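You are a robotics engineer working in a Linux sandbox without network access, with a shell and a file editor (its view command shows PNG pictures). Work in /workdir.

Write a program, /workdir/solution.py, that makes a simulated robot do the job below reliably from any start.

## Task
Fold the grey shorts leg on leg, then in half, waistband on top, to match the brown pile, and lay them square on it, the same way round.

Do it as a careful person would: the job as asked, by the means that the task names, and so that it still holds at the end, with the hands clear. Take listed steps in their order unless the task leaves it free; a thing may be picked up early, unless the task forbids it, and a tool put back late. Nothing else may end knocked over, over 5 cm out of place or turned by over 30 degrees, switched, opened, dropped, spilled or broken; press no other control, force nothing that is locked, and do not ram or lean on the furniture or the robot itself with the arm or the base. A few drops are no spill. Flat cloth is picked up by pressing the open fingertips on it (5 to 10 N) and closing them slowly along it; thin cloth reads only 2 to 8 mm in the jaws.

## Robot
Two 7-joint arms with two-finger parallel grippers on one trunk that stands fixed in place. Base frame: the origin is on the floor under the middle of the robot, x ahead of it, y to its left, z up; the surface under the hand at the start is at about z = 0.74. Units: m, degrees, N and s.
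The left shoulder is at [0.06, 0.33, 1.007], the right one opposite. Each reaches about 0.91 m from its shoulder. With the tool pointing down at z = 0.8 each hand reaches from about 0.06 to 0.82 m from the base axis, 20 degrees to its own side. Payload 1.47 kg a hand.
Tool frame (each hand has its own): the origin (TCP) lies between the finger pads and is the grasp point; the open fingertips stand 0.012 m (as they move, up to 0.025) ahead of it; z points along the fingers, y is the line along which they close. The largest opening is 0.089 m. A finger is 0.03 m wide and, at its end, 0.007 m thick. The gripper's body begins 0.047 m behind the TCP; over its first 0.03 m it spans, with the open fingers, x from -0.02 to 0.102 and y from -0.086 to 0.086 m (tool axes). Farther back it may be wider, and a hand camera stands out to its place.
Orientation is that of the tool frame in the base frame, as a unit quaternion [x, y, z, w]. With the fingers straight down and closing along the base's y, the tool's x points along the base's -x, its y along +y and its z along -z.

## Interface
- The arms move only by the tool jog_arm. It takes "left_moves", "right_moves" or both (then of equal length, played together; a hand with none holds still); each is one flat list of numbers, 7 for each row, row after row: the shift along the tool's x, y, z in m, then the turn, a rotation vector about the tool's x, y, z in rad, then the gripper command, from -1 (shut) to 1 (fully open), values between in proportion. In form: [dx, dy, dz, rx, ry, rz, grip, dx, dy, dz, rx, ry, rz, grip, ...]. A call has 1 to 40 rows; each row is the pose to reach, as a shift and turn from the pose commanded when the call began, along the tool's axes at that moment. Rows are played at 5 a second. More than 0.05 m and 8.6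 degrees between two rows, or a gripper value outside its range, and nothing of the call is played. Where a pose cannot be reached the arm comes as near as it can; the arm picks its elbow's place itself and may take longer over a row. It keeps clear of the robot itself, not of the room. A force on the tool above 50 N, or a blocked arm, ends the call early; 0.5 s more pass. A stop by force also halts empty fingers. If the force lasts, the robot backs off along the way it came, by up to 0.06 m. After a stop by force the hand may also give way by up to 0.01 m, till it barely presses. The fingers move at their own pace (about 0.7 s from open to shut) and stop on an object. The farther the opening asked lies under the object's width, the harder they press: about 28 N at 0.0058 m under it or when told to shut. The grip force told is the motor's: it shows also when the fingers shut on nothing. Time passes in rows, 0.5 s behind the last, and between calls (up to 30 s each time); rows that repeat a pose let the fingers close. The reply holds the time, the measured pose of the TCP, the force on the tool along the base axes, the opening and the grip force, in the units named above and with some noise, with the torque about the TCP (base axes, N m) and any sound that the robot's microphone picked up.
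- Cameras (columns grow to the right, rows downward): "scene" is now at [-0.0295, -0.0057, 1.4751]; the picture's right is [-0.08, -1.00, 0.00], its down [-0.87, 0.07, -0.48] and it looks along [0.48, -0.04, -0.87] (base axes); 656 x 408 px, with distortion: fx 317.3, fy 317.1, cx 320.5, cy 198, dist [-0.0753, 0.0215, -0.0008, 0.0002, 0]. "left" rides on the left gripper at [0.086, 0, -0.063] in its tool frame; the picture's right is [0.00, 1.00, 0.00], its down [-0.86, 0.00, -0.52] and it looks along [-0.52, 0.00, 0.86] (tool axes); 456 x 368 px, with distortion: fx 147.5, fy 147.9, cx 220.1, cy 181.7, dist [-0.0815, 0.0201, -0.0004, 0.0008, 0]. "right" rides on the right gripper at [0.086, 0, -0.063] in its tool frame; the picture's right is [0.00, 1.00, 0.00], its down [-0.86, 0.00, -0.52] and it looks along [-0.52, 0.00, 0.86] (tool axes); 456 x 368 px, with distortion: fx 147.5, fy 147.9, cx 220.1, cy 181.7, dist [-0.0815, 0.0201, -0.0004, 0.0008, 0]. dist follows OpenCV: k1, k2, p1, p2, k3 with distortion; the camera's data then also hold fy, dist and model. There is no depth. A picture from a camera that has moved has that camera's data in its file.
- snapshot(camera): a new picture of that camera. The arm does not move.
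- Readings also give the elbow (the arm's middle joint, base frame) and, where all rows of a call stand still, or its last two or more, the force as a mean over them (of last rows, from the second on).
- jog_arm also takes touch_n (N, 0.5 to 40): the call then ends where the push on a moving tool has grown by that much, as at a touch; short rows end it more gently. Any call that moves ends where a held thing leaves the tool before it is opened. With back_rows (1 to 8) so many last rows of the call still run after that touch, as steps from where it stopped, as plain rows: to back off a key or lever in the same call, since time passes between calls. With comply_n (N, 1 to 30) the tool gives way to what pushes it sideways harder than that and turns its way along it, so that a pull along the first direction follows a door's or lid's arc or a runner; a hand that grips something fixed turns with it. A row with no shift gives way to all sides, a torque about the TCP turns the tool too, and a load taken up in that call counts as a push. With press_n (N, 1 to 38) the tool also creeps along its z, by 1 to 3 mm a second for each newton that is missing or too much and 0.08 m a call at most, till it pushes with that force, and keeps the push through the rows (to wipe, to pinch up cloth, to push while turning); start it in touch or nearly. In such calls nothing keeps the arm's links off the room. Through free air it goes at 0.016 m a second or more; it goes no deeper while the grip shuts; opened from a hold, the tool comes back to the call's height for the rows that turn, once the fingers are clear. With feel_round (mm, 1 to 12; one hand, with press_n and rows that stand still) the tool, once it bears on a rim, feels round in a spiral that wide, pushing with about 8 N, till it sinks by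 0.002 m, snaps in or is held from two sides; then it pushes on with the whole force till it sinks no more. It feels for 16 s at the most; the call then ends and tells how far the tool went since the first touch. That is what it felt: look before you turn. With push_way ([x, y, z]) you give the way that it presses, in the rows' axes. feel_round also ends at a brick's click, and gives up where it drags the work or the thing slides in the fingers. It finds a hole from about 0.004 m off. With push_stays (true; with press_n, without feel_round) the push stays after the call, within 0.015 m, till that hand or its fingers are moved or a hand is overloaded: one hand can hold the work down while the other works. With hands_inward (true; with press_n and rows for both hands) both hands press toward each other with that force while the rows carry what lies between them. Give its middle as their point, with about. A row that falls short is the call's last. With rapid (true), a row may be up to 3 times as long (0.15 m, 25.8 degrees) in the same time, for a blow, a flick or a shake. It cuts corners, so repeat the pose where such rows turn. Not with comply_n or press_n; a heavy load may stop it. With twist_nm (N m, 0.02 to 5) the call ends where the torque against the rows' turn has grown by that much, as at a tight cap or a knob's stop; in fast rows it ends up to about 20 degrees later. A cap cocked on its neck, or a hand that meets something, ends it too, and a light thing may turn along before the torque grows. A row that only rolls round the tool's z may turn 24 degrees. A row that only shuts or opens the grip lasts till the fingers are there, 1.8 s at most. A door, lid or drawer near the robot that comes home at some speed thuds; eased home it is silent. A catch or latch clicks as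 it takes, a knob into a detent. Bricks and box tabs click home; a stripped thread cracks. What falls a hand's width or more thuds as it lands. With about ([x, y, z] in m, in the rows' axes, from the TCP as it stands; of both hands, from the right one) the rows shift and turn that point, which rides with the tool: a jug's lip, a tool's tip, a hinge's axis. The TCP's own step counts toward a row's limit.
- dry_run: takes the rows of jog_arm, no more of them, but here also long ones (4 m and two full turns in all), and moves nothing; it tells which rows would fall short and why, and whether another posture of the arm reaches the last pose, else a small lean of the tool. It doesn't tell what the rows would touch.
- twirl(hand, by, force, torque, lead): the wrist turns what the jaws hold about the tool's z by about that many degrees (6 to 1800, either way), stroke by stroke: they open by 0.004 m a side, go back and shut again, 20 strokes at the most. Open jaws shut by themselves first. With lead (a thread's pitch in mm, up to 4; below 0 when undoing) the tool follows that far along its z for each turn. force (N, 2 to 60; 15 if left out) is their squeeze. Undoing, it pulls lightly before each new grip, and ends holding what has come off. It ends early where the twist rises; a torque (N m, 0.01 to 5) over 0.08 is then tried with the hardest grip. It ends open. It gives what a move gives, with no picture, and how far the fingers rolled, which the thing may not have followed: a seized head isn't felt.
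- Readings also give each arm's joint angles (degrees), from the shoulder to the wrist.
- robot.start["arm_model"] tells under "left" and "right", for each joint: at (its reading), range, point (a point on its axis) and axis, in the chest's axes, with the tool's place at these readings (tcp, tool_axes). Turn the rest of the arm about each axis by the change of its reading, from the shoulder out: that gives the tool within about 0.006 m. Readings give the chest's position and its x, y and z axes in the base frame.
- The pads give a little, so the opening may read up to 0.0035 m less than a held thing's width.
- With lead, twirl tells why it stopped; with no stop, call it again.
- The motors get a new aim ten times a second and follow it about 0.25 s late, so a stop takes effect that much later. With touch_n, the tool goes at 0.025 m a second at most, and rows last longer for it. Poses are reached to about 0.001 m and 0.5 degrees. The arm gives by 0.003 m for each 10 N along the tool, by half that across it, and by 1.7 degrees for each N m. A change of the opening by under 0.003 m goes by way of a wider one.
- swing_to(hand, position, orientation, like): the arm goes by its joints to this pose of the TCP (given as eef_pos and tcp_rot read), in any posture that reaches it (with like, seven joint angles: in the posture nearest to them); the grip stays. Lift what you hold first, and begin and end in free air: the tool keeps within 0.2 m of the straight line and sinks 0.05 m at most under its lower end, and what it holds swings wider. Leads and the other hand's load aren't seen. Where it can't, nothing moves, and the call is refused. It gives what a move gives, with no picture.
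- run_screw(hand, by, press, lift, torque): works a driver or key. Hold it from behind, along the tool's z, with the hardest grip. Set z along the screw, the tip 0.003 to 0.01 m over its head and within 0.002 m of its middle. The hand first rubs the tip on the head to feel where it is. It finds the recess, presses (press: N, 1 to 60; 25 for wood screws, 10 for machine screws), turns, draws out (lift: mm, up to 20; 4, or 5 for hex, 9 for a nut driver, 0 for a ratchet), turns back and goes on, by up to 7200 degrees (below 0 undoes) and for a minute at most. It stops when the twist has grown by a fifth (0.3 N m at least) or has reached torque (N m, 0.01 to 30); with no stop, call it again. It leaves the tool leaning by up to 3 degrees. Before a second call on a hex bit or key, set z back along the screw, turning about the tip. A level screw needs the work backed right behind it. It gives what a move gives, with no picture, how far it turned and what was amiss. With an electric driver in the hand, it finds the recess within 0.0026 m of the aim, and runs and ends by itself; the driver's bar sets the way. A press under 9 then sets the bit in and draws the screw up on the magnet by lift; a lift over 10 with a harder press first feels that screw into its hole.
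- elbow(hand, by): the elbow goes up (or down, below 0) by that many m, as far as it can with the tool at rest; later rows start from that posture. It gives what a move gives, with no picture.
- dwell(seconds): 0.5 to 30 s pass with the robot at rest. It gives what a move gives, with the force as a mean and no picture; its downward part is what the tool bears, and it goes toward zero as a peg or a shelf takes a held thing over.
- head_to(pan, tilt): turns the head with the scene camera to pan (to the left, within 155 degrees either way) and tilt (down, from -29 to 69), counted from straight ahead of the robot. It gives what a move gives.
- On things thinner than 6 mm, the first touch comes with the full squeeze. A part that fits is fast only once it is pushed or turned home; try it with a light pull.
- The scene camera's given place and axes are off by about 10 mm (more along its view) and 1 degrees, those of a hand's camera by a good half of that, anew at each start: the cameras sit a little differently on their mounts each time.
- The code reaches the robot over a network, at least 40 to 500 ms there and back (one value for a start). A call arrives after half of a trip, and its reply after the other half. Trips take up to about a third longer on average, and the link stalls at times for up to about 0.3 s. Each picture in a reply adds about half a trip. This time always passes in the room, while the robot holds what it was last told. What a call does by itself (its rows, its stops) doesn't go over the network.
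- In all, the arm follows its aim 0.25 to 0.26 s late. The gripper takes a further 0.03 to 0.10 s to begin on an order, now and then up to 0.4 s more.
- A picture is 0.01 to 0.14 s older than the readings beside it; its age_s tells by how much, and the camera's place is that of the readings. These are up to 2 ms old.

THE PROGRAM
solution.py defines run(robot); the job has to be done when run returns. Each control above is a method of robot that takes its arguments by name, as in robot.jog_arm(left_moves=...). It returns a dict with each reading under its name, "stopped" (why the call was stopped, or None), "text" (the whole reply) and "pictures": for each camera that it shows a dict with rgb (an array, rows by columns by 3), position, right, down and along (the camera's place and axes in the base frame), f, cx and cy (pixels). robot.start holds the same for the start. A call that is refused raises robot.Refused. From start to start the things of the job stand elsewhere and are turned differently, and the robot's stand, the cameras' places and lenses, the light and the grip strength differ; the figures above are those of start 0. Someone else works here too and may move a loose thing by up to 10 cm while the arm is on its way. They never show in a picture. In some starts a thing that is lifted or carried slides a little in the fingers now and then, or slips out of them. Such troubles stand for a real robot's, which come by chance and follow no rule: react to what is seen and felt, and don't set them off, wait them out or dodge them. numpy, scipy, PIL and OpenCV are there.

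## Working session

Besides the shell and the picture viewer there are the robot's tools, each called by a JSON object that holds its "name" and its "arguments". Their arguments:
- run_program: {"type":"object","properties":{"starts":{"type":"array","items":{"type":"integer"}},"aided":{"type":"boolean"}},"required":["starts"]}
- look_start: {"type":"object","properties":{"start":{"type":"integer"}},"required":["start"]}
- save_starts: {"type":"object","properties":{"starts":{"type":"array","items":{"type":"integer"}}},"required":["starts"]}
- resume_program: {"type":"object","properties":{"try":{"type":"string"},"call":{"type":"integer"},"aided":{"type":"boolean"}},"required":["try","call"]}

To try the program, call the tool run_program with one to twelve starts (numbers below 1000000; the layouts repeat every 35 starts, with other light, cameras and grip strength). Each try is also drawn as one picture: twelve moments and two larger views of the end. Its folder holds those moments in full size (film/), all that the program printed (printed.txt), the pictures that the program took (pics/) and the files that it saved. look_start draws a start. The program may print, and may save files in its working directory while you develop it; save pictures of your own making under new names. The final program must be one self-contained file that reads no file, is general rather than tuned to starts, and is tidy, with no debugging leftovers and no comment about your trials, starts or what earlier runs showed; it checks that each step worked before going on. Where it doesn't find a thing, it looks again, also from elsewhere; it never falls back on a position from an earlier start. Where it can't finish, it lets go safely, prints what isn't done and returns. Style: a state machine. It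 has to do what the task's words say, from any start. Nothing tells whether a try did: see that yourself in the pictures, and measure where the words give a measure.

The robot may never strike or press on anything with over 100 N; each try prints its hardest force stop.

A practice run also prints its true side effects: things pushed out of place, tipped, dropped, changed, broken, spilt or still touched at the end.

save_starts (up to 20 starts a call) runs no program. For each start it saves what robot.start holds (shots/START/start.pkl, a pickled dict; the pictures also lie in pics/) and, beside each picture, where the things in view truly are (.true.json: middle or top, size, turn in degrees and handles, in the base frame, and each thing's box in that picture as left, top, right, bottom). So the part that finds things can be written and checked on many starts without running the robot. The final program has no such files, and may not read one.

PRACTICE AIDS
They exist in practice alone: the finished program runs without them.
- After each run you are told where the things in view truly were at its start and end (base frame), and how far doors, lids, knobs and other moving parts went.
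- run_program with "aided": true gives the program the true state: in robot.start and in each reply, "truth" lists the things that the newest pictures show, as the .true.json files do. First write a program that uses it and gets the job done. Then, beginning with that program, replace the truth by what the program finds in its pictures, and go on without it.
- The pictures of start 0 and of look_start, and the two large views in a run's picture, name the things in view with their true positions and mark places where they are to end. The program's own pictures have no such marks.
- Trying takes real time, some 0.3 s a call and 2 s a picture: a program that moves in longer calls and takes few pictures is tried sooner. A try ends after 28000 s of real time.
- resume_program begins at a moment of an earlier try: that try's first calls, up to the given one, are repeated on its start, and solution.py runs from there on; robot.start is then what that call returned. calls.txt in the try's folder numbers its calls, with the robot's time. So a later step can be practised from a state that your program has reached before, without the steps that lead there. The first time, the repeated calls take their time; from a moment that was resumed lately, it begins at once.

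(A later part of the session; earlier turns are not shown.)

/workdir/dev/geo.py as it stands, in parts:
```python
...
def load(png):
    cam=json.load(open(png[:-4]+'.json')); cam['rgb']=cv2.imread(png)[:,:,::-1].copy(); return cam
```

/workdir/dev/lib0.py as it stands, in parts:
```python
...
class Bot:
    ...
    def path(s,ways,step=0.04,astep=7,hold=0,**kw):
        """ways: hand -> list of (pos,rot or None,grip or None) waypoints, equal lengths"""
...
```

View /workdir/out/s.png

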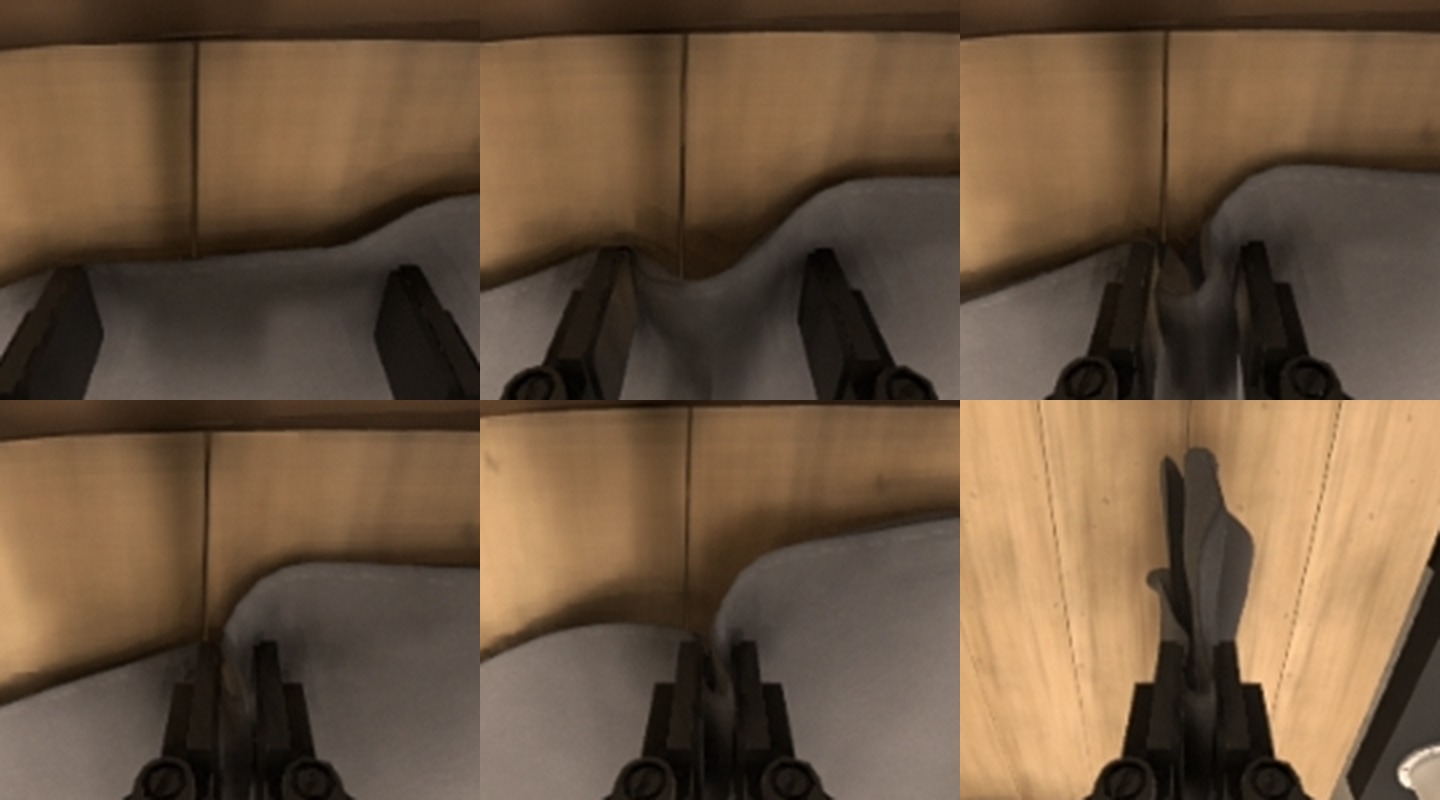

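```bash
cd /workdir; grep -h -E "o=[0-9]\.[0-9]/|o=1[0-9]\.[0-9]/" runs/010_start28/printed.txt | cut -c1-150 | grep -v "o=0.0" | head; for r in 004 005 006 007 008; do echo $r; grep -h -i -E "pinch|open" runs/${r}_start4/printed.txt | grep -v truth | cut -c1-200 | head -8; done; python3 - <<'E'
import pickle
d=pickle.load(open('runs/010_start28/log.pkl','rb'))
print([k for k in d['log'][45][2]])
E
```

```text
   [15] jog_arm t=30.0 R [0.272 0.387 0.771] o=6.3/6 F=[0. 0. 6.] 
   [16] jog_arm t=32.8 R [0.283 0.367 0.787] o=2.2/22 F=[ 1. -1. -0.] 
   [22] jog_arm t=46.9 L [0.723 0.298 0.768] o=7.5/10 F=[-2.  1.  7.] 
   [23] jog_arm t=53.1 L [ 0.726 -0.009  0.786] o=4.4/3 F=[-0. -1.  0.] | R [ 0.315 -0.16   0.789] o=2.2/22 F=[ 0. -0.  0.] 
   [46] jog_arm t=120.5 L [0.482 0.082 0.77 ] o=8.9/11 F=[-0. -1.  7.] | R [ 0.495 -0.156  0.769] o=6.3/5 F=[-0.  1.  6.] 
   [47] jog_arm t=124.3 L [0.484 0.081 1.096] o=7.7/10 F=[-1. -0. -2.] | R [ 0.496 -0.156  1.099] o=5.0/3 F=[ 0.  0. -1.] 
   [49] jog_arm t=129.2 L [ 0.547 -0.246  1.098] o=7.0/8 F=[-1. -1. -2.] | R [ 0.567 -0.492  1.097] o=5.0/2 F=[-0.  1. -1.] 
   [51] jog_arm t=134.9 L [ 0.403 -0.264  0.892] o=6.6/8 F=[ 0. -1. -0.] | R [ 0.413 -0.504  0.883] o=5.0/2 F=[ 0.  1. -1.]  left hand out of reach, a
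004
    left [0.4511, 0.2704, 0.8012] F [0.5, -0.1, -0.9] open 0.0598 0.0 q [66.5, 7.0, -56.8, 143.8, 10.4, 33.0, -175.1]
    right [0.3986, -0.3504, 0.9996] F [-0.4, 0.3, -0.4] open 0.0889 0.0 q [61.9, -46.7, -49.6, 134.6, -34.0, 81.6, -151.4]
left_opening: 0.0598
right_opening: 0.0889
    left [0.451, 0.2691, 0.7636] F [0.1, 0.6, 0.9] open 0.0598 0.3 q [33.5, 10.9, -23.4, 144.5, 10.3, 25.7, -175.0]
    right [0.399, -0.3499, 0.9999] F [-0.2, 0.8, -0.5] open 0.0889 0.1 q [62.0, -46.6, -49.5, 134.5, -34.0, 81.6, -151.3]
left_opening: 0.0598
right_opening: 0.0889
005
    left [0.4511, 0.2704, 0.8012] F [0.5, -0.1, -0.9] open 0.0598 0.0 q [66.5, 7.0, -56.8, 143.8, 10.4, 33.0, -175.1]
    right [0.3986, -0.3504, 0.9996] F [-0.4, 0.3, -0.4] open 0.0889 0.0 q [61.9, -46.7, -49.6, 134.6, -34.0, 81.6, -151.4]
left_opening: 0.0598
right_opening: 0.0889
    left [0.451, 0.2691, 0.7636] F [0.1, 0.6, 0.9] open 0.0598 0.3 q [33.5, 10.9, -23.4, 144.5, 10.3, 25.7, -175.0]
    right [0.399, -0.3499, 0.9999] F [-0.2, 0.8, -0.5] open 0.0889 0.1 q [62.0, -46.6, -49.5, 134.5, -34.0, 81.6, -151.3]
left_opening: 0.0598
right_opening: 0.0889
006
pinch right t 18.1 stopped None
    left [0.45, 0.6204, 1.0497] F [-0.5, -0.3, 0.2] open 0.0887 0.1 q [31.9, 3.6, -70.4, 101.8, 3.4, 76.9, -35.5]
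    right [0.2707, 0.2851, 0.7684] F [1.4, 2.0, 6.5] open 0.008 8.0 q [88.3, 51.0, -24.2, 79.2, 23.3, 53.7, -125.7]
    left [0.4498, 0.6205, 1.0496] F [0.3, -0.7, -0.9] open 0.0887 0.2 q [31.9, 3.6, -70.4, 101.9, 3.3, 76.9, -35.4]
    right [0.2692, 0.2629, 0.8122] F [0.8, -0.8, 0.1] open 0.0034 27.8 q [41.4, 34.7, 34.4, 115.5, 53.5, -1.1, -172.9]
    left [0.7098, 0.2159, 0.8711] F [0.6, -0.4, 0.4] open 0.0498 0.0 q [35.5, 50.9, -42.5, 69.1, 33.1, 71.9, -1.8]
    right [0.2692, 0.2631, 0.8119] F [0.4, -0.6, -0.9] open 0.0034 27.6 q [41.1, 34.9, 34.7, 115.5, 53.4, -1.2, -173.0]
pinch left t 30.3 stopped None
007
pinch right t 15.1 stopped None
    left [0.4017, 0.6202, 1.0514] F [-0.2, 0.4, 0.8] open 0.0887 0.1 q [33.5, -17.3, -64.9, 109.5, -16.3, 78.2, -23.4]
    right [0.2695, 0.2842, 0.7712] F [0.8, -0.7, 8.1] open 0.0035 27.6 q [73.6, 48.0, -3.4, 79.5, 3.3, 52.3, 65.1]
    left [0.4017, 0.6203, 1.0512] F [-0.3, 0.5, -0.6] open 0.0887 0.1 q [33.5, -17.3, -64.9, 109.6, -16.3, 78.2, -23.4]
    right [0.2693, 0.2631, 0.7928] F [0.0, 0.1, -1.4] open 0.0035 28.0 q [33.8, 40.5, 39.8, 119.0, 25.0, -7.0, 28.8]
    left [0.7086, 0.2131, 0.8701] F [-0.4, 0.3, -0.3] open 0.0497 0.0 q [36.0, 51.2, -43.2, 69.0, 33.9, 72.3, -2.4]
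    right [0.2693, 0.2634, 0.7917] F [0.3, -0.4, 0.0] open 0.0035 27.8 q [33.8, 40.7, 39.8, 118.9, 24.9, -7.0, 28.9]
pinch left t 33.0 stopped None
008
open t 42.7 stopped None
    left [0.7161, -0.1005, 0.7878] F [-0.1, 0.3, 0.5] open 0.0696 0.0 q [47.2, 70.1, -31.5, 48.8, 37.5, 48.6, 2.9]
    right [0.3059, -0.2644, 0.8062] F [-0.5, 0.4, 0.5] open 0.0698 0.1 q [-10.0, -15.6, 1.6, 166.3, 48.1, 49.3, -50.9]
    left [0.7176, -0.1577, 0.7908] F [-0.3, -0.3, 0.0] open 0.0696 0.0 q [49.4, 73.7, -30.0, 45.4, 38.9, 38.5, 6.0]
    right [0.3089, -0.312, 0.784] F [0.2, 0.2, -0.4] open 0.0698 0.0 q [-16.3, -21.6, 26.3, 172.4, 20.3, 28.7, -13.7]
['stopped', 't', 'left_eef_pos', 'left_tcp_rot', 'left_contact_force', 'left_mean force', 'left_ft_torque', 'left_opening', 'left_finger_force', 'left_joint angles', 'left_elbow', 'right_eef_pos', 'right_tcp_rot', 'right_contact_force', 'right_mean force', 'right_ft_torque', 'right_opening', 'right_finger_force', 'right_joint angles', 'right_elbow', "left joints allow a turn about the tool's z of", "right joints allow a turn about the tool's z of", 'chest position', 'chest axes', 'head pan, tilt', 'truth']
```

```bash
cd /workdir; python3 - <<'E'
import pickle,numpy as np
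np.set_printoptions(precision=2,suppress=True,linewidth=220)
for r in ('runs/010_start25','runs/010_start28'):
    d=pickle.load(open(r+'/log.pkl','rb'))
    print(r)
    for n,k,o in d['log']:
        if 'left_eef_pos' in o and (n<18 and n not in(12,14,15) or n in (23,26,27,31,33,35,37,39,41,43,47,49,51,53,54,55)):
            print(n,k[:5],*[f"{h[0]} {np.array(o[h+'_eef_pos'])} q {np.round(o[h+'_joint angles']).astype(int)} e {np.array(o[h+'_elbow'])}" for h in('left','right')])
print(d['model']['right']['range'],d['model']['left']['range'])
E
```

```text
runs/010_start25
1 head_ l [0.48 0.24 0.99] q [  92  -28  -68  122  -28   72 -145] e [0.11 0.45 1.27] r [ 0.44 -0.15  1.02] q [  83  -19  -51  119  -15   74 -141] e [ 0.09 -0.4   1.3 ]
2 swing l [0.52 0.27 1.11] q [15 -3 -7 97  0 85  8] e [0.1  0.32 1.3 ] r [ 0.44 -0.15  1.02] q [  83  -19  -51  120  -15   74 -141] e [ 0.09 -0.4   1.3 ]
3 swing l [0.52 0.27 1.11] q [15 -3 -7 97  0 85  8] e [0.1  0.32 1.3 ] r [ 0.52 -0.27  1.1 ] q [16 -2 -8 97  0 86  8] e [ 0.1  -0.32  1.3 ]
8 jog_a l [0.52 0.27 1.11] q [15 -2 -8 96  0 86  7] e [0.1  0.33 1.3 ] r [ 0.52 -0.27  1.1 ] q [16 -2 -8 97  0 86  7] e [ 0.1  -0.32  1.3 ]
10 jog_a l [0.38 0.66 1.08] q [ -6  -5 -38 103  -3  81 -43] e [0.07 0.36 1.3 ] r [0.33 0.   0.97] q [ 32  -7  18 125   2  62  45] e [ 0.06 -0.31  1.3 ]
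11 jog_a l [0.38 0.66 1.08] q [ -6  -5 -38 104  -3  81 -43] e [0.07 0.36 1.3 ] r [0.27 0.3  0.87] q [ 58  48  22  66 -17  69  76] e [ 0.17 -0.11  1.17]
16 jog_a l [0.38 0.66 1.08] q [ -6  -5 -38 104  -3  81 -43] e [0.07 0.36 1.3 ] r [0.28 0.27 0.79] q [ 31  43  36 118 -16  -7  65] e [ 0.25 -0.19  1.19]
17 jog_a l [0.63 0.43 1.05] q [  6  23 -22  74   8  85 -11] e [0.22 0.33 1.26] r [0.28 0.26 0.79] q [ 31  43  36 118 -16  -7  65] e [ 0.24 -0.19  1.19]
23 jog_a l [ 0.72 -0.11  0.79] q [36 69 -7 47  9 44 18] e [0.29 0.16 1.06] r [ 0.32 -0.26  0.79] q [-117   66   84  164  -56   47   24] e [-0.02 -0.59  1.12]
26 jog_a l [0.52 0.27 1.1 ] q [ 28  -2 -20  97  -1  85   9] e [0.1  0.33 1.3 ] r [ 0.32 -0.3   0.88] q [-128   74  106  160  -38   67   20] e [-0.07 -0.58  1.1 ]
27 jog_a l [0.52 0.27 1.1 ] q [ 28  -2 -20  97  -1  85   9] e [0.1  0.33 1.3 ] r [ 0.52 -0.15  0.78] q [-38  45  64 119 -54  53  54] e [ 0.27 -0.43  1.2 ]
31 jog_a l [0.52 0.27 1.1 ] q [ 28  -2 -20  97  -1  85   9] e [0.1  0.33 1.3 ] r [ 0.63 -0.1   0.78] q [-17  57  55  88 -51  62  46] e [ 0.32 -0.37  1.14]
33 jog_a l [0.52 0.27 1.1 ] q [ 28  -2 -20  97  -1  85   9] e [0.1  0.33 1.3 ] r [ 0.3  -0.2   0.78] q [-90  28 107 164 -50  36  60] e [ 0.11 -0.46  1.27]
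35 jog_a l [0.52 0.27 1.1 ] q [ 28  -2 -20  97  -1  85   9] e [0.1  0.33 1.3 ] r [ 0.73 -0.05  0.78] q [  4  72  47  48 -47  70  35] e [ 0.35 -0.27  1.07]
37 jog_a l [0.52 0.27 1.11] q [ 28  -3 -20  97  -1  86   8] e [0.1  0.33 1.3 ] r [ 0.52 -0.27  1.11] q [-84  16 103  96 -16  88  20] e [ 0.12 -0.39  1.29]
39 jog_a l [0.52 0.27 1.11] q [ 28  -3 -20  97  -1  86   8] e [0.1  0.33 1.3 ] r [ 0.49 -0.51  0.84] q [-95  39  78 125 -48  57  11] e [ 0.09 -0.53  1.23]
41 jog_a l [0.52 0.27 1.11] q [ 28  -3 -20  97  -1  86   8] e [0.1  0.33 1.3 ] r [ 0.42 -0.51  1.07] q [-134   47  128  123  -36   80    5] e [-0.04 -0.5   1.23]
43 jog_a l [ 0.48 -0.    0.8 ] q [ 40  26  -2 112   1  42 -51] e [0.2  0.22 1.25] r [ 0.49 -0.24  0.8 ] q [-132  -14  144  135   14   34   90] e [ 0.15 -0.27  1.28]
47 jog_a l [ 0.48 -0.    1.09] q [ 39  13  -1  80   0  87 -50] e [0.15 0.26 1.28] r [ 0.49 -0.24  1.1 ] q [-122   10  139  103   -7   84  106] e [ 0.08 -0.36  1.3 ]
49 jog_a l [ 0.61 -0.38  1.08] q [ 50  66   2  39 -13  -2 -46] e [0.24 0.11 1.08] r [ 0.54 -0.62  1.1 ] q [-133   22  110  113  -22   46   93] e [ 0.03 -0.43  1.29]
51 jog_a l [ 0.39 -0.35  0.81] q [ 95  61 -38  78 -29  24  -1] e [0.07 0.05 1.11] r [ 0.31 -0.57  0.81] q [-166   67   68  161 -140   15  135] e [-0.2  -0.44  1.11]
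53 jog_a l [ 0.36 -0.34  0.85] q [102  54 -40  85 -31  26   0] e [0.04 0.07 1.15] r [ 0.29 -0.56  0.84] q [-175   50   81  162 -143    0  149] e [-0.16 -0.4   1.19]
54 jog_a l [ 0.37 -0.26  0.89] q [ 98  36 -36  99 -24  32  -5] e [0.06 0.12 1.22] r [ 0.29 -0.56  0.86] q [-175   45   92  159 -156   -4  175] e [-0.14 -0.4   1.21]
55 jog_a l [ 0.37 -0.26  0.89] q [ 98  36 -36  99 -24  32  -5] e [0.06 0.12 1.22] r [ 0.31 -0.56  0.88] q [-176   36  102  155 -152  -12  172] e [-0.1  -0.4   1.25]
runs/010_start28
1 head_ l [0.39 0.25 1.08] q [  60  -34  -33  123  -18   87 -148] e [0.02 0.46 1.28] r [ 0.46 -0.05  1.04] q [  30    2    5  103    0   75 -145] e [ 0.11 -0.29  1.3 ]
2 swing l [0.52 0.27 1.1 ] q [15 -2 -8 97  0 85  8] e [0.1  0.33 1.3 ] r [ 0.46 -0.05  1.04] q [  30    2    5  103    0   75 -145] e [ 0.11 -0.29  1.3 ]
3 swing l [0.52 0.27 1.1 ] q [15 -2 -8 97  0 85  8] e [0.1  0.33 1.3 ] r [ 0.52 -0.27  1.1 ] q [14 -2 -7 97  0 85  8] e [ 0.1  -0.32  1.3 ]
8 jog_a l [0.52 0.27 1.11] q [15 -3 -8 97  0 86  8] e [0.1  0.33 1.3 ] r [ 0.52 -0.27  1.1 ] q [14 -2 -7 97  0 86  8] e [ 0.1  -0.33  1.3 ]
10 jog_a l [0.38 0.66 1.07] q [-12  -4 -32 103  -2  80 -44] e [0.08 0.36 1.3 ] r [0.33 0.1  0.97] q [ 38   9  22 107  -4  65  57] e [ 0.12 -0.26  1.29]
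11 jog_a l [0.38 0.66 1.07] q [-12  -4 -32 103  -2  80 -44] e [0.08 0.36 1.3 ] r [0.27 0.4  0.87] q [ 64  59  21  50 -21  59  78] e [ 0.16 -0.07  1.12]
16 jog_a l [0.38 0.66 1.07] q [-12  -4 -32 103  -2  80 -44] e [0.08 0.36 1.3 ] r [0.28 0.37 0.79] q [ 43  55  32  92 -22   4  73] e [ 0.23 -0.13  1.14]
17 jog_a l [0.64 0.53 1.06] q [ -6  32 -21  61  11  90 -20] e [0.25 0.37 1.23] r [0.28 0.37 0.79] q [ 43  55  32  92 -22   4  73] e [ 0.23 -0.13  1.14]
23 jog_a l [ 0.73 -0.01  0.79] q [31 64 -8 51  9 55 12] e [0.31 0.19 1.09] r [ 0.32 -0.16  0.79] q [-91  43  85 168 -40  18  30] e [ 0.11 -0.53  1.22]
26 jog_a l [0.52 0.27 1.11] q [ 28  -3 -19  97  -1  86   8] e [0.1  0.33 1.3 ] r [ 0.32 -0.2   0.88] q [-115   62  112  165  -32   47   30] e [-0.   -0.58  1.16]
27 jog_a l [0.52 0.27 1.11] q [ 27  -3 -19  97  -1  86   8] e [0.1  0.33 1.3 ] r [ 0.52 -0.04  0.78] q [-13  42  50 109 -42  50  55] e [ 0.29 -0.34  1.2 ]
31 jog_a l [0.52 0.27 1.11] q [ 27  -3 -19  97  -1  86   8] e [0.1  0.33 1.3 ] r [ 0.63 -0.    0.78] q [  3  59  42  72 -40  64  45] e [ 0.33 -0.28  1.12]
33 jog_a l [0.52 0.27 1.11] q [ 27  -3 -19  97  -1  86   8] e [0.1  0.33 1.3 ] r [ 0.3  -0.1   0.78] q [-60   7 100 156 -16  27  52] e [ 0.12 -0.33  1.3 ]
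35 jog_a l [0.52 0.27 1.11] q [ 27  -3 -19  97  -1  86   8] e [0.1  0.33 1.3 ] r [0.73 0.04 0.78] q [ 13  71  38  48 -42  57  40] e [ 0.33 -0.24  1.06]
37 jog_a l [0.52 0.27 1.1 ] q [ 27  -2 -19  97  -1  86   8] e [0.1  0.33 1.3 ] r [ 0.52 -0.27  1.11] q [-57  -6  61  97   5  85   3] e [ 0.1 -0.3  1.3]
39 jog_a l [0.52 0.27 1.1 ] q [ 27  -2 -19  97  -1  85   8] e [0.1  0.33 1.3 ] r [ 0.47 -0.38  0.83] q [-59   3  52 139  -4  40  -4] e [ 0.12 -0.35  1.3 ]
41 jog_a l [0.52 0.27 1.1 ] q [ 27  -2 -19  97  -1  85   8] e [0.1  0.33 1.3 ] r [ 0.4  -0.38  1.06] q [-51 -43  30 134  25  75 -32] e [-0.02 -0.19  1.25]
43 jog_a l [0.48 0.08 0.79] q [ 36  19  -6 124   3  38 -59] e [0.18 0.25 1.27] r [ 0.49 -0.16  0.8 ] q [-87 -54 101 124  64  63  66] e [ 0.1  -0.08  1.17]
47 jog_a l [0.48 0.08 1.1 ] q [ 34   4  -4  92   0  86 -56] e [0.12 0.29 1.3 ] r [ 0.5  -0.16  1.1 ] q [-82 -40  74  94  38  98  79] e [ 0.09 -0.15  1.24]
49 jog_a l [ 0.55 -0.25  1.1 ] q [ 57  42  -1  49 -27  65 -22] e [0.19 0.14 1.19] r [ 0.57 -0.49  1.1 ] q [-90 -21  59 115  42  56  38] e [ 0.11 -0.25  1.29]
51 jog_a l [ 0.4  -0.26  0.89] q [ 79  41 -11  81 -44  55  11] e [0.11 0.11 1.2 ] r [ 0.41 -0.5   0.88] q [  6 -23 -35 160  81  12 -23] e [-0.01 -0.37  1.29]
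53 jog_a l [ 0.35 -0.27  0.96] q [ 82  34  -9  80 -42  65   9] e [0.09 0.12 1.22] r [ 0.37 -0.51  0.95] q [-26 -43 -16 168  42  29  11] e [-0.1  -0.27  1.25]
54 jog_a l [ 0.42 -0.    1.03] q [ 55   2 -12 105   0  73 -18] e [0.1  0.29 1.3 ] r [ 0.42 -0.51  1.07] q [-29 -41  -7 149  35  42  28] e [-0.08 -0.26  1.26]
55 jog_a l [ 0.42 -0.    1.03] q [ 55   2 -12 105   0  73 -18] e [0.1  0.29 1.3 ] r [ 0.4  -0.4   1.08] q [-12 -35  -1 133   3  72 -18] e [-0.06 -0.3   1.28]
[[-175.0, 175.0], [-116.0, 118.0], [-175.0, 175.0], [-3.0, 181.0], [-175.0, 175.0], [-95.0, 178.0], [-175.0, 175.0]] [[-175.0, 175.0], [-116.0, 118.0], [-175.0, 175.0], [-3.0, 181.0], [-175.0, 175.0], [-95.0, 178.0], [-175.0, 175.0]]
```

```bash
cd /workdir; cat > dev/lay.py <<'E'
import json,glob,numpy as np
P={}
for i in range(35):
    th=[x for f in glob.glob(f'/workdir/shots/{i}/pics/*.true.json') for x in json.load(open(f))['things']]
    g=[x for x in th if 'grey' in x['name']][0]; p=sorted([x for x in th if 'brown' in x['name']],key=lambda x:-x['centre'][2])[0]
    P[i]=(np.array(p['centre'][:2]),p['yaw']+90,np.array(g['centre'][:2]))
if __name__=='__main__':
  for i,(c,y,g) in sorted(P.items(),key=lambda t:-np.linalg.norm(t[1][0]-[0.06,0.33])):
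    u=np.array([np.cos(np.radians(y)),np.sin(np.radians(y))]); v=np.array([-u[1],u[0]])
    S=np.array([0.06,0.33]); f=c+u*0.11+v*0.12; n=c-u*0.11+v*0.12; nr=c-u*0.11-v*0.115
    print(i,c,round(y),g,'farL %.3f nearL %.3f nearR-from-R %.3f'%(np.linalg.norm(f-S),np.linalg.norm(n-S),np.linalg.norm(nr-S*[1,-1])))
E
python3 dev/lay.py; python3 dev/kin.py | head -24
```

```text
left
[-0.041   0.33    1.8894]
[[-1.      0.0001  0.0001]
 [-0.0001 -1.     -0.    ]
 [ 0.0001 -0.      1.    ]]
[[ 0.06    0.33    1.007 ]
 [ 0.06    0.33    1.007 ]
 [ 0.0601  0.33    1.3   ]
 [ 0.1125  0.33    1.3   ]
 [ 0.035   0.33    1.6425]
 [ 0.035   0.33    1.6425]
 [-0.041   0.33    1.7396]]
right
[-0.0413 -0.33    1.8893]
[[-1.     -0.0002 -0.0001]
 [ 0.0002 -1.      0.    ]
 [-0.0001  0.      1.    ]]
[[ 0.06   -0.33    1.007 ]
 [ 0.06   -0.33    1.007 ]
 [ 0.06   -0.33    1.3   ]
 [ 0.1124 -0.33    1.3   ]
 [ 0.0349 -0.33    1.6425]
 [ 0.0349 -0.33    1.6425]
 [-0.0412 -0.33    1.7395]]Traceback (most recent call last):
  File "/workdir/dev/lay.py", line 5, in <module>
    g=[x for x in th if 'grey' in x['name']][0]; p=sorted([x for x in th if 'brown' in x['name']],key=lambda x:-x['centre'][2])[0]
                                                   ~~~~~~~~~~~~~~~~~~~~~~~~~~~~~~~~~~~~~~~~~~~~~~~~~~~~~~~~~~~~~~~~~~~~~~~~~~~~^^^
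IndexError: list index out of range
```

```bash
cd /workdir; cat > dev/lay.py <<'E'
import json,glob,numpy as np
P={}
for i in range(35):
    th=[x for f in glob.glob(f'/workdir/shots/{i}/pics/*.true.json') for x in json.load(open(f))['things']]
    g=[x for x in th if 'grey' in x['name']][0]; p=sorted([x for x in th if 'brown' in x['name']],key=lambda x:-x['centre'][2])
    if not p: continue
    p=p[0]
    P[i]=(np.array(p['centre'][:2]),p['yaw']+90,np.array(g['centre'][:2]))
if __name__=='__main__':
  print('missing',[i for i in range(35) if i not in P])
  for i,(c,y,g) in sorted(P.items(),key=lambda t:-np.linalg.norm(t[1][0]-[0.06,0.33])):
    u=np.array([np.cos(np.radians(y)),np.sin(np.radians(y))]); v=np.array([-u[1],u[0]])
    S=np.array([0.06,0.33]); f=c+u*0.11+v*0.12; n=c-u*0.11+v*0.12; nr=c-u*0.11-v*0.115
    print(i,c,round(y),g,'farL %.3f nearL %.3f nearR-from-R %.3f'%(np.linalg.norm(f-S),np.linalg.norm(n-S),np.linalg.norm(nr-S*[1,-1])))
E
python3 dev/lay.py
```

```text
missing [0, 1, 2, 3, 6, 7, 9, 14, 15, 19, 20, 22, 26, 31]
18 [ 0.494 -0.59 ] 16 [ 0.503 -0.03 ] farL 0.925 nearL 0.886 nearR-from-R 0.539
32 [ 0.534 -0.532] 18 [0.503 0.02 ] farL 0.896 nearL 0.850 nearR-from-R 0.532
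5 [ 0.522 -0.528] -5 [0.503 0.02 ] farL 0.948 nearL 0.814 nearR-from-R 0.457
11 [ 0.454 -0.537] 12 [0.503 0.02 ] farL 0.869 nearL 0.816 nearR-from-R 0.462
12 [ 0.466 -0.531] 14 [0.503 0.02 ] farL 0.866 nearL 0.817 nearR-from-R 0.471
25 [ 0.472 -0.528] -17 [0.503 0.02 ] farL 0.952 nearL 0.789 nearR-from-R 0.388
27 [ 0.473 -0.527] -17 [0.503 0.02 ] farL 0.952 nearL 0.789 nearR-from-R 0.388
4 [ 0.496 -0.514] -5 [0.503 0.02 ] farL 0.921 nearL 0.790 nearR-from-R 0.429
30 [ 0.45  -0.534] 18 [0.503 0.02 ] farL 0.850 nearL 0.822 nearR-from-R 0.473
29 [ 0.5   -0.505] -7 [0.503 0.02 ] farL 0.922 nearL 0.783 nearR-from-R 0.420
17 [ 0.523 -0.489] -3 [0.503 0.02 ] farL 0.912 nearL 0.781 nearR-from-R 0.439
13 [ 0.503 -0.488] 5 [0.503 0.02 ] farL 0.877 nearL 0.778 nearR-from-R 0.444
8 [ 0.506 -0.485] -1 [0.503 0.02 ] farL 0.893 nearL 0.771 nearR-from-R 0.428
10 [ 0.473 -0.492] 7 [0.503 0.02 ] farL 0.856 nearL 0.772 nearR-from-R 0.430
23 [ 0.455 -0.5  ] -3 [0.503 0.02 ] farL 0.880 nearL 0.762 nearR-from-R 0.395
24 [ 0.515 -0.463] -12 [0.553 0.07 ] farL 0.913 nearL 0.751 nearR-from-R 0.393
21 [ 0.455 -0.493] 2 [0.503 0.02 ] farL 0.860 nearL 0.761 nearR-from-R 0.404
34 [ 0.475 -0.472] 17 [0.503 0.07 ] farL 0.815 nearL 0.770 nearR-from-R 0.446
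16 [ 0.39  -0.505] -4 [0.503 0.02 ] farL 0.851 nearL 0.744 nearR-from-R 0.353
33 [ 0.42  -0.463] 8 [0.503 0.07 ] farL 0.799 nearL 0.728 nearR-from-R 0.374
28 [ 0.467 -0.395] 6 [0.503 0.12 ] farL 0.779 nearL 0.680 nearR-from-R 0.364
```

```bash
cd /workdir; cat > dev/ksim.py <<'E'
"""Kinematic stand-in for the robot: min-norm differential IK."""
import pickle, numpy as np
from scipy.spatial.transform import Rotation as Rot
S=pickle.load(open('/workdir/shots/0/start.pkl','rb')); M=S['arm_model']; CH=np.array([0,0,1.007])
def rod(a,t):
    K=np.array([[0,-a[2],a[1]],[a[2],0,-a[0]],[-a[1],a[0],0]]); return np.eye(3)+np.sin(t)*K+(1-np.cos(t))*K@K
AX={h:np.array(M[h]['axis'])/np.linalg.norm(M[h]['axis'],axis=1)[:,None] for h in('left','right')}
def fk(h,q):
    m=M[h]; R=np.eye(3); t=np.zeros(3); pts=[]; axs=[]
    for i in range(7):
        a=AX[h][i]; p=np.array(m['point'][i]); pts.append(R@p+t+CH); axs.append(R@a)
        Ri=rod(a,np.radians(q[i]-m['at'][i])); t=R@(p-Ri@p)+t; R=R@Ri
    return R@np.array(m['tcp'])+t+CH, R@np.array(m['tool_axes']).T, np.array(pts), np.array(axs)
LO,HI=np.array(M['left']['range']).T
def step(h,q,p,Rt,iters=8):
    q=np.array(q,float)
    for _ in range(iters):
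        P,R,pts,axs=fk(h,q); e=np.r_[p-P,0.3*Rot.from_matrix(Rt@R.T).as_rotvec()]
        if np.linalg.norm(e)<2e-4: break
        J=np.vstack([np.cross(axs,P-pts).T,0.3*axs.T])
        dq=np.degrees(J.T@np.linalg.solve(J@J.T+1e-5*np.eye(6),e)); dq*=min(1,8/np.abs(dq).max())
        q=np.clip(q+dq,LO,HI)
    P,R,_,_=fk(h,q)
    return q,np.linalg.norm(p-P),np.degrees(Rot.from_matrix(Rt@R.T).magnitude())
def line(h,q,p,r,n=30):
    P,R,_,_=fk(h,q); R=Rot.from_matrix(R); d=(R.inv()*r).as_rotvec()
    for s in np.linspace(0,1,n+1)[1:]: q,e,a=step(h,q,P+(p-P)*s,(R*Rot.from_rotvec(d*s)).as_matrix())
    return q,e,a
def capsules(h,q):
    P,R,j,_=fk(h,q); z=R[:,2]
    return [(j[0]-[0,0,0.27],j[0],0.065),(j[0],j[2],0.06),(j[2],j[3],0.06),(j[3],j[4],0.055),(j[4],j[6],0.05),(j[6],P-z*0.07,0.05),(P-z*0.07,P,0.02),(P-z*0.1,P+R@[0.086,0,-0.063],0.025)]
def gap(ql,qr):
    t=np.linspace(0,1,9)[:,None]; best=(9,)
    A=[(a+(b-a)*t,r) for a,b,r in capsules('left',ql)]; B=[(a+(b-a)*t,r) for a,b,r in capsules('right',qr)]
    return min((np.linalg.norm(a[:,None]-b,axis=-1).min()-r-s,i,k) for i,(a,r) in enumerate(A) for k,(b,s) in enumerate(B))
if __name__=='__main__':
  np.set_printoptions(precision=0,suppress=True,linewidth=200)
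  for r in ('runs/010_start25','runs/010_start28'):
    L=[x for x in pickle.load(open('/workdir/'+r+'/log.pkl','rb'))['log'] if 'left_eef_pos' in x[2]]
    for (n0,k0,a),(n,k,b) in zip(L,L[1:]):
        if n in (10,16,17,26,37,41,47,49,51,55):
            for h in('left','right'):
                if np.abs(np.subtract(a[h+'_joint angles'],b[h+'_joint angles'])).max()>3:
                    q,e,an=line(h,a[h+'_joint angles'],np.array(b[h+'_eef_pos']),Rot.from_quat(b[h+'_tcp_rot']))
                    print(n,h,np.array(a[h+'_joint angles']),'->',np.array(b[h+'_joint angles']),q,'gap %.3f %d %d'%gap(b['left_joint angles'],b['right_joint angles']))
E
python3 dev/ksim.py
```

```text
10 left [15. -2. -8. 96.  0. 86.  7.] -> [ -6.  -5. -38. 103.  -3.  81. -43.] [ -5.  -5. -39. 103.  -3.  81. -43.] gap 0.312 0 5
10 right [16. -2. -8. 97. -0. 86.  7.] -> [ 32.  -7.  18. 125.   2.  62.  45.] [ 33.  -7.  17. 125.   2.  62.  46.] gap 0.312 0 5
16 right [ 57.  51.  20.  78. -19.  54.  77.] -> [ 31.  43.  36. 118. -16.  -7.  65.] [ 31.  43.  35. 119. -18.  -7.  66.] gap 0.130 0 5
17 left [ -6.  -5. -38. 104.  -3.  81. -43.] -> [  6.  23. -22.  74.   8.  85. -11.] [  7.  23. -23.  74.   9.  85. -11.] gap 0.130 0 5
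26 left [37. 59. -8. 50.  8. 48. 19.] -> [ 28.  -2. -20.  97.  -1.  85.   9.] [ 28.  -2. -20.  97.  -1.  85.   9.] gap 0.530 0 0
37 right [ -8.  66.  48.  54. -44.  76.  27.] -> [-84.  16. 103.  96. -16.  88.  20.] [-89.  11. 105.  96. -11.  87.  16.] gap 0.439 4 4
41 right [-89.  42.  70. 125. -52.  52.  14.] -> [-134.   47.  128.  123.  -36.   80.    5.] [-134.   47.  128.  123.  -36.   80.    4.] gap 0.530 0 0
47 left [ 40.  29.  -2. 112.   2.  38. -52.] -> [ 39.  13.  -1.  80.   0.  87. -50.] [ 41.  13.  -3.  80.   0.  87. -50.] gap 0.071 7 5
47 right [-132.  -19.  145.  135.   21.   31.   85.] -> [-122.   10.  139.  103.   -7.   84.  106.] [-124.    9.  141.  103.   -6.   84.  106.] gap 0.071 7 5
49 left [ 39.  13.  -1.  80.   0.  87. -50.] -> [ 50.  66.   2.  39. -13.  -2. -46.] [ 51.  66.   1.  39.  -8.  -3. -50.] gap 0.149 7 5
49 right [-122.   10.  139.  103.   -7.   84.  106.] -> [-133.   22.  110.  113.  -22.   46.   93.] [-133.   23.  110.  113.  -24.   46.   94.] gap 0.149 7 5
51 left [ 50.  66.   2.  39. -13.  -2. -46.] -> [ 95.  61. -38.  78. -29.  24.  -1.] [104.  68. -50.  79.  -3.  21. -17.] gap 0.073 7 5
51 right [-133.   22.  110.  113.  -22.   46.   93.] -> [-166.   67.   68.  161. -140.   15.  135.] [-129.   30.   50.  175.  -35.  -42.   53.] gap 0.073 7 5
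55 right [-175.   45.   92.  159. -156.   -4.  175.] -> [-176.   36.  102.  155. -152.  -12.  172.] [-175.   36.  102.  154. -155.  -12.  175.] gap 0.123 4 0
10 left [15. -3. -8. 97. -0. 86.  8.] -> [-12.  -4. -32. 103.  -2.  80. -44.] [ -5.  -4. -40. 103.  -3.  80. -44.] gap 0.240 0 5
10 right [14. -2. -7. 97. -0. 86.  8.] -> [ 38.   9.  22. 107.  -4.  65.  57.] [ 39.   9.  21. 107.  -4.  65.  57.] gap 0.240 0 5
16 right [ 71.  64.  12.  56. -35.  52.  71.] -> [ 43.  55.  32.  92. -22.   4.  73.] [ 43.  56.  32.  92. -23.   5.  74.] gap 0.112 0 5
17 left [-12.  -4. -32. 103.  -2.  80. -44.] -> [ -6.  32. -21.  61.  11.  90. -20.] [ -6.  32. -22.  61.  11.  90. -21.] gap 0.111 0 5
26 left [31. 56. -8. 52.  8. 61. 13.] -> [ 28.  -3. -19.  97.  -1.  86.   8.] [ 26.  -3. -18.  97.  -1.  86.   8.] gap 0.488 5 7
37 right [  5.  67.  41.  47. -40.  72.  31.] -> [-57.  -6.  61.  97.   5.  85.   3.] [-56.  -6.  60.  97.   5.  85.   3.] gap 0.439 4 4
41 right [-59.  12.  50. 140. -17.  33.   6.] -> [-51. -43.  30. 134.  25.  75. -32.] [-51. -43.  29. 134.  25.  75. -31.] gap 0.403 1 1
47 left [ 35.  22.  -5. 124.   4.  33. -59.] -> [ 34.   4.  -4.  92.   0.  86. -56.] [ 36.   3.  -6.  92.   0.  86. -57.] gap 0.076 7 5
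47 right [-89. -56. 106. 124.  67.  60.  64.] -> [-82. -40.  74.  94.  38.  98.  79.] [-82. -40.  73.  94.  38.  98.  79.] gap 0.076 7 5
49 left [ 34.   4.  -4.  92.   0.  86. -56.] -> [ 57.  42.  -1.  49. -27.  65. -22.] [ 57.  42.  -1.  49. -26.  65. -22.] gap 0.099 7 5
49 right [-82. -40.  74.  94.  38.  98.  79.] -> [-90. -21.  59. 115.  42.  56.  38.] [-91. -21.  59. 115.  42.  57.  38.] gap 0.099 7 5
51 left [ 57.  42.  -1.  49. -27.  65. -22.] -> [ 79.  41. -11.  81. -44.  55.  11.] [ 76.  41.  -8.  81. -46.  56.  12.] gap 0.080 7 5
51 right [-90. -21.  59. 115.  42.  56.  38.] -> [  6. -23. -35. 160.  81.  12. -23.] [-73. -24.  40. 160.  94.  39. -25.] gap 0.080 7 5
55 right [-29. -41.  -7. 149.  35.  42.  28.] -> [-12. -35.  -1. 133.   3.  72. -18.] [-12. -35.  -1. 133.   3.  72. -19.] gap 0.262 7 5
```

```bash
cd /workdir; python3 - <<'E'
import sys; sys.path.insert(0,'dev')
from ksim import *
np.set_printoptions(precision=3,suppress=True,linewidth=200)
def gaps(ql,qr):
    t=np.linspace(0,1,9)[:,None]
    A=[(a+(b-a)*t,r) for a,b,r in capsules('left',ql)]; B=[(a+(b-a)*t,r) for a,b,r in capsules('right',qr)]
    return [(round(g,3),i,k) for g,i,k in sorted((float(np.linalg.norm(a[:,None]-b,axis=-1).min()-r-s),i,k) for i,(a,r) in enumerate(A) for k,(b,s) in enumerate(B))[:6]]
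for r,ns in (('runs/010_start28',(22,23,46,51,53)),('runs/010_start25',(22,23,46,51))):
    L={x[0]:x[2] for x in pickle.load(open(r+'/log.pkl','rb'))['log']}
    for n in ns:
        b=L[n]; print(r,n,gaps(b['left_joint angles'],b['right_joint angles']))
b=pickle.load(open('runs/010_start28/log.pkl','rb'))['log'][50][2]
for h in('left','right'): print(fk(h,b[h+'_joint angles'])[2], b[h+'_eef_pos'])
E
```

```text
runs/010_start28 22 [(0.112, 0, 5), (0.116, 1, 4), (0.117, 1, 5), (0.122, 0, 4), (0.129, 3, 4), (0.13, 2, 4)]
runs/010_start28 23 [(0.273, 3, 7), (0.28, 4, 7), (0.286, 5, 7), (0.292, 3, 5), (0.297, 3, 4), (0.311, 7, 7)]
runs/010_start28 46 [(0.078, 7, 5), (0.1, 7, 4), (0.107, 7, 7), (0.108, 7, 6), (0.13, 4, 3), (0.131, 4, 4)]
runs/010_start28 51 [(0.08, 7, 5), (0.093, 4, 3), (0.093, 5, 3), (0.098, 4, 4), (0.098, 5, 4), (0.102, 7, 4)]
runs/010_start28 53 [(0.08, 7, 5), (0.09, 4, 3), (0.09, 5, 3), (0.093, 4, 0), (0.095, 4, 4), (0.095, 5, 4)]
runs/010_start25 22 [(0.13, 0, 5), (0.136, 3, 4), (0.136, 3, 5), (0.139, 2, 4), (0.139, 2, 5), (0.14, 1, 4)]
runs/010_start25 23 [(0.276, 3, 7), (0.276, 4, 7), (0.279, 5, 7), (0.303, 3, 5), (0.305, 7, 7), (0.311, 4, 5)]
runs/010_start25 46 [(0.074, 7, 5), (0.097, 7, 4), (0.103, 7, 7), (0.104, 7, 6), (0.135, 5, 5), (0.135, 4, 4)]
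runs/010_start25 51 [(0.073, 7, 5), (0.088, 3, 0), (0.091, 4, 0), (0.097, 3, 1), (0.098, 7, 4), (0.102, 4, 1)]
[[ 0.06   0.33   1.007]
 [ 0.06   0.33   1.007]
 [ 0.098  0.142  1.229]
 [ 0.115  0.106  1.195]
 [ 0.239 -0.202  1.082]
 [ 0.239 -0.202  1.082]
 [ 0.301 -0.272  1.001]] [0.403, -0.2636, 0.8917]
[[ 0.06  -0.33   1.007]
 [ 0.06  -0.33   1.007]
 [-0.053 -0.343  1.277]
 [-0.011 -0.368  1.294]
 [ 0.257 -0.448  1.081]
 [ 0.257 -0.448  1.081]
 [ 0.31  -0.513  0.991]] [0.4132, -0.5037, 0.8829]
```

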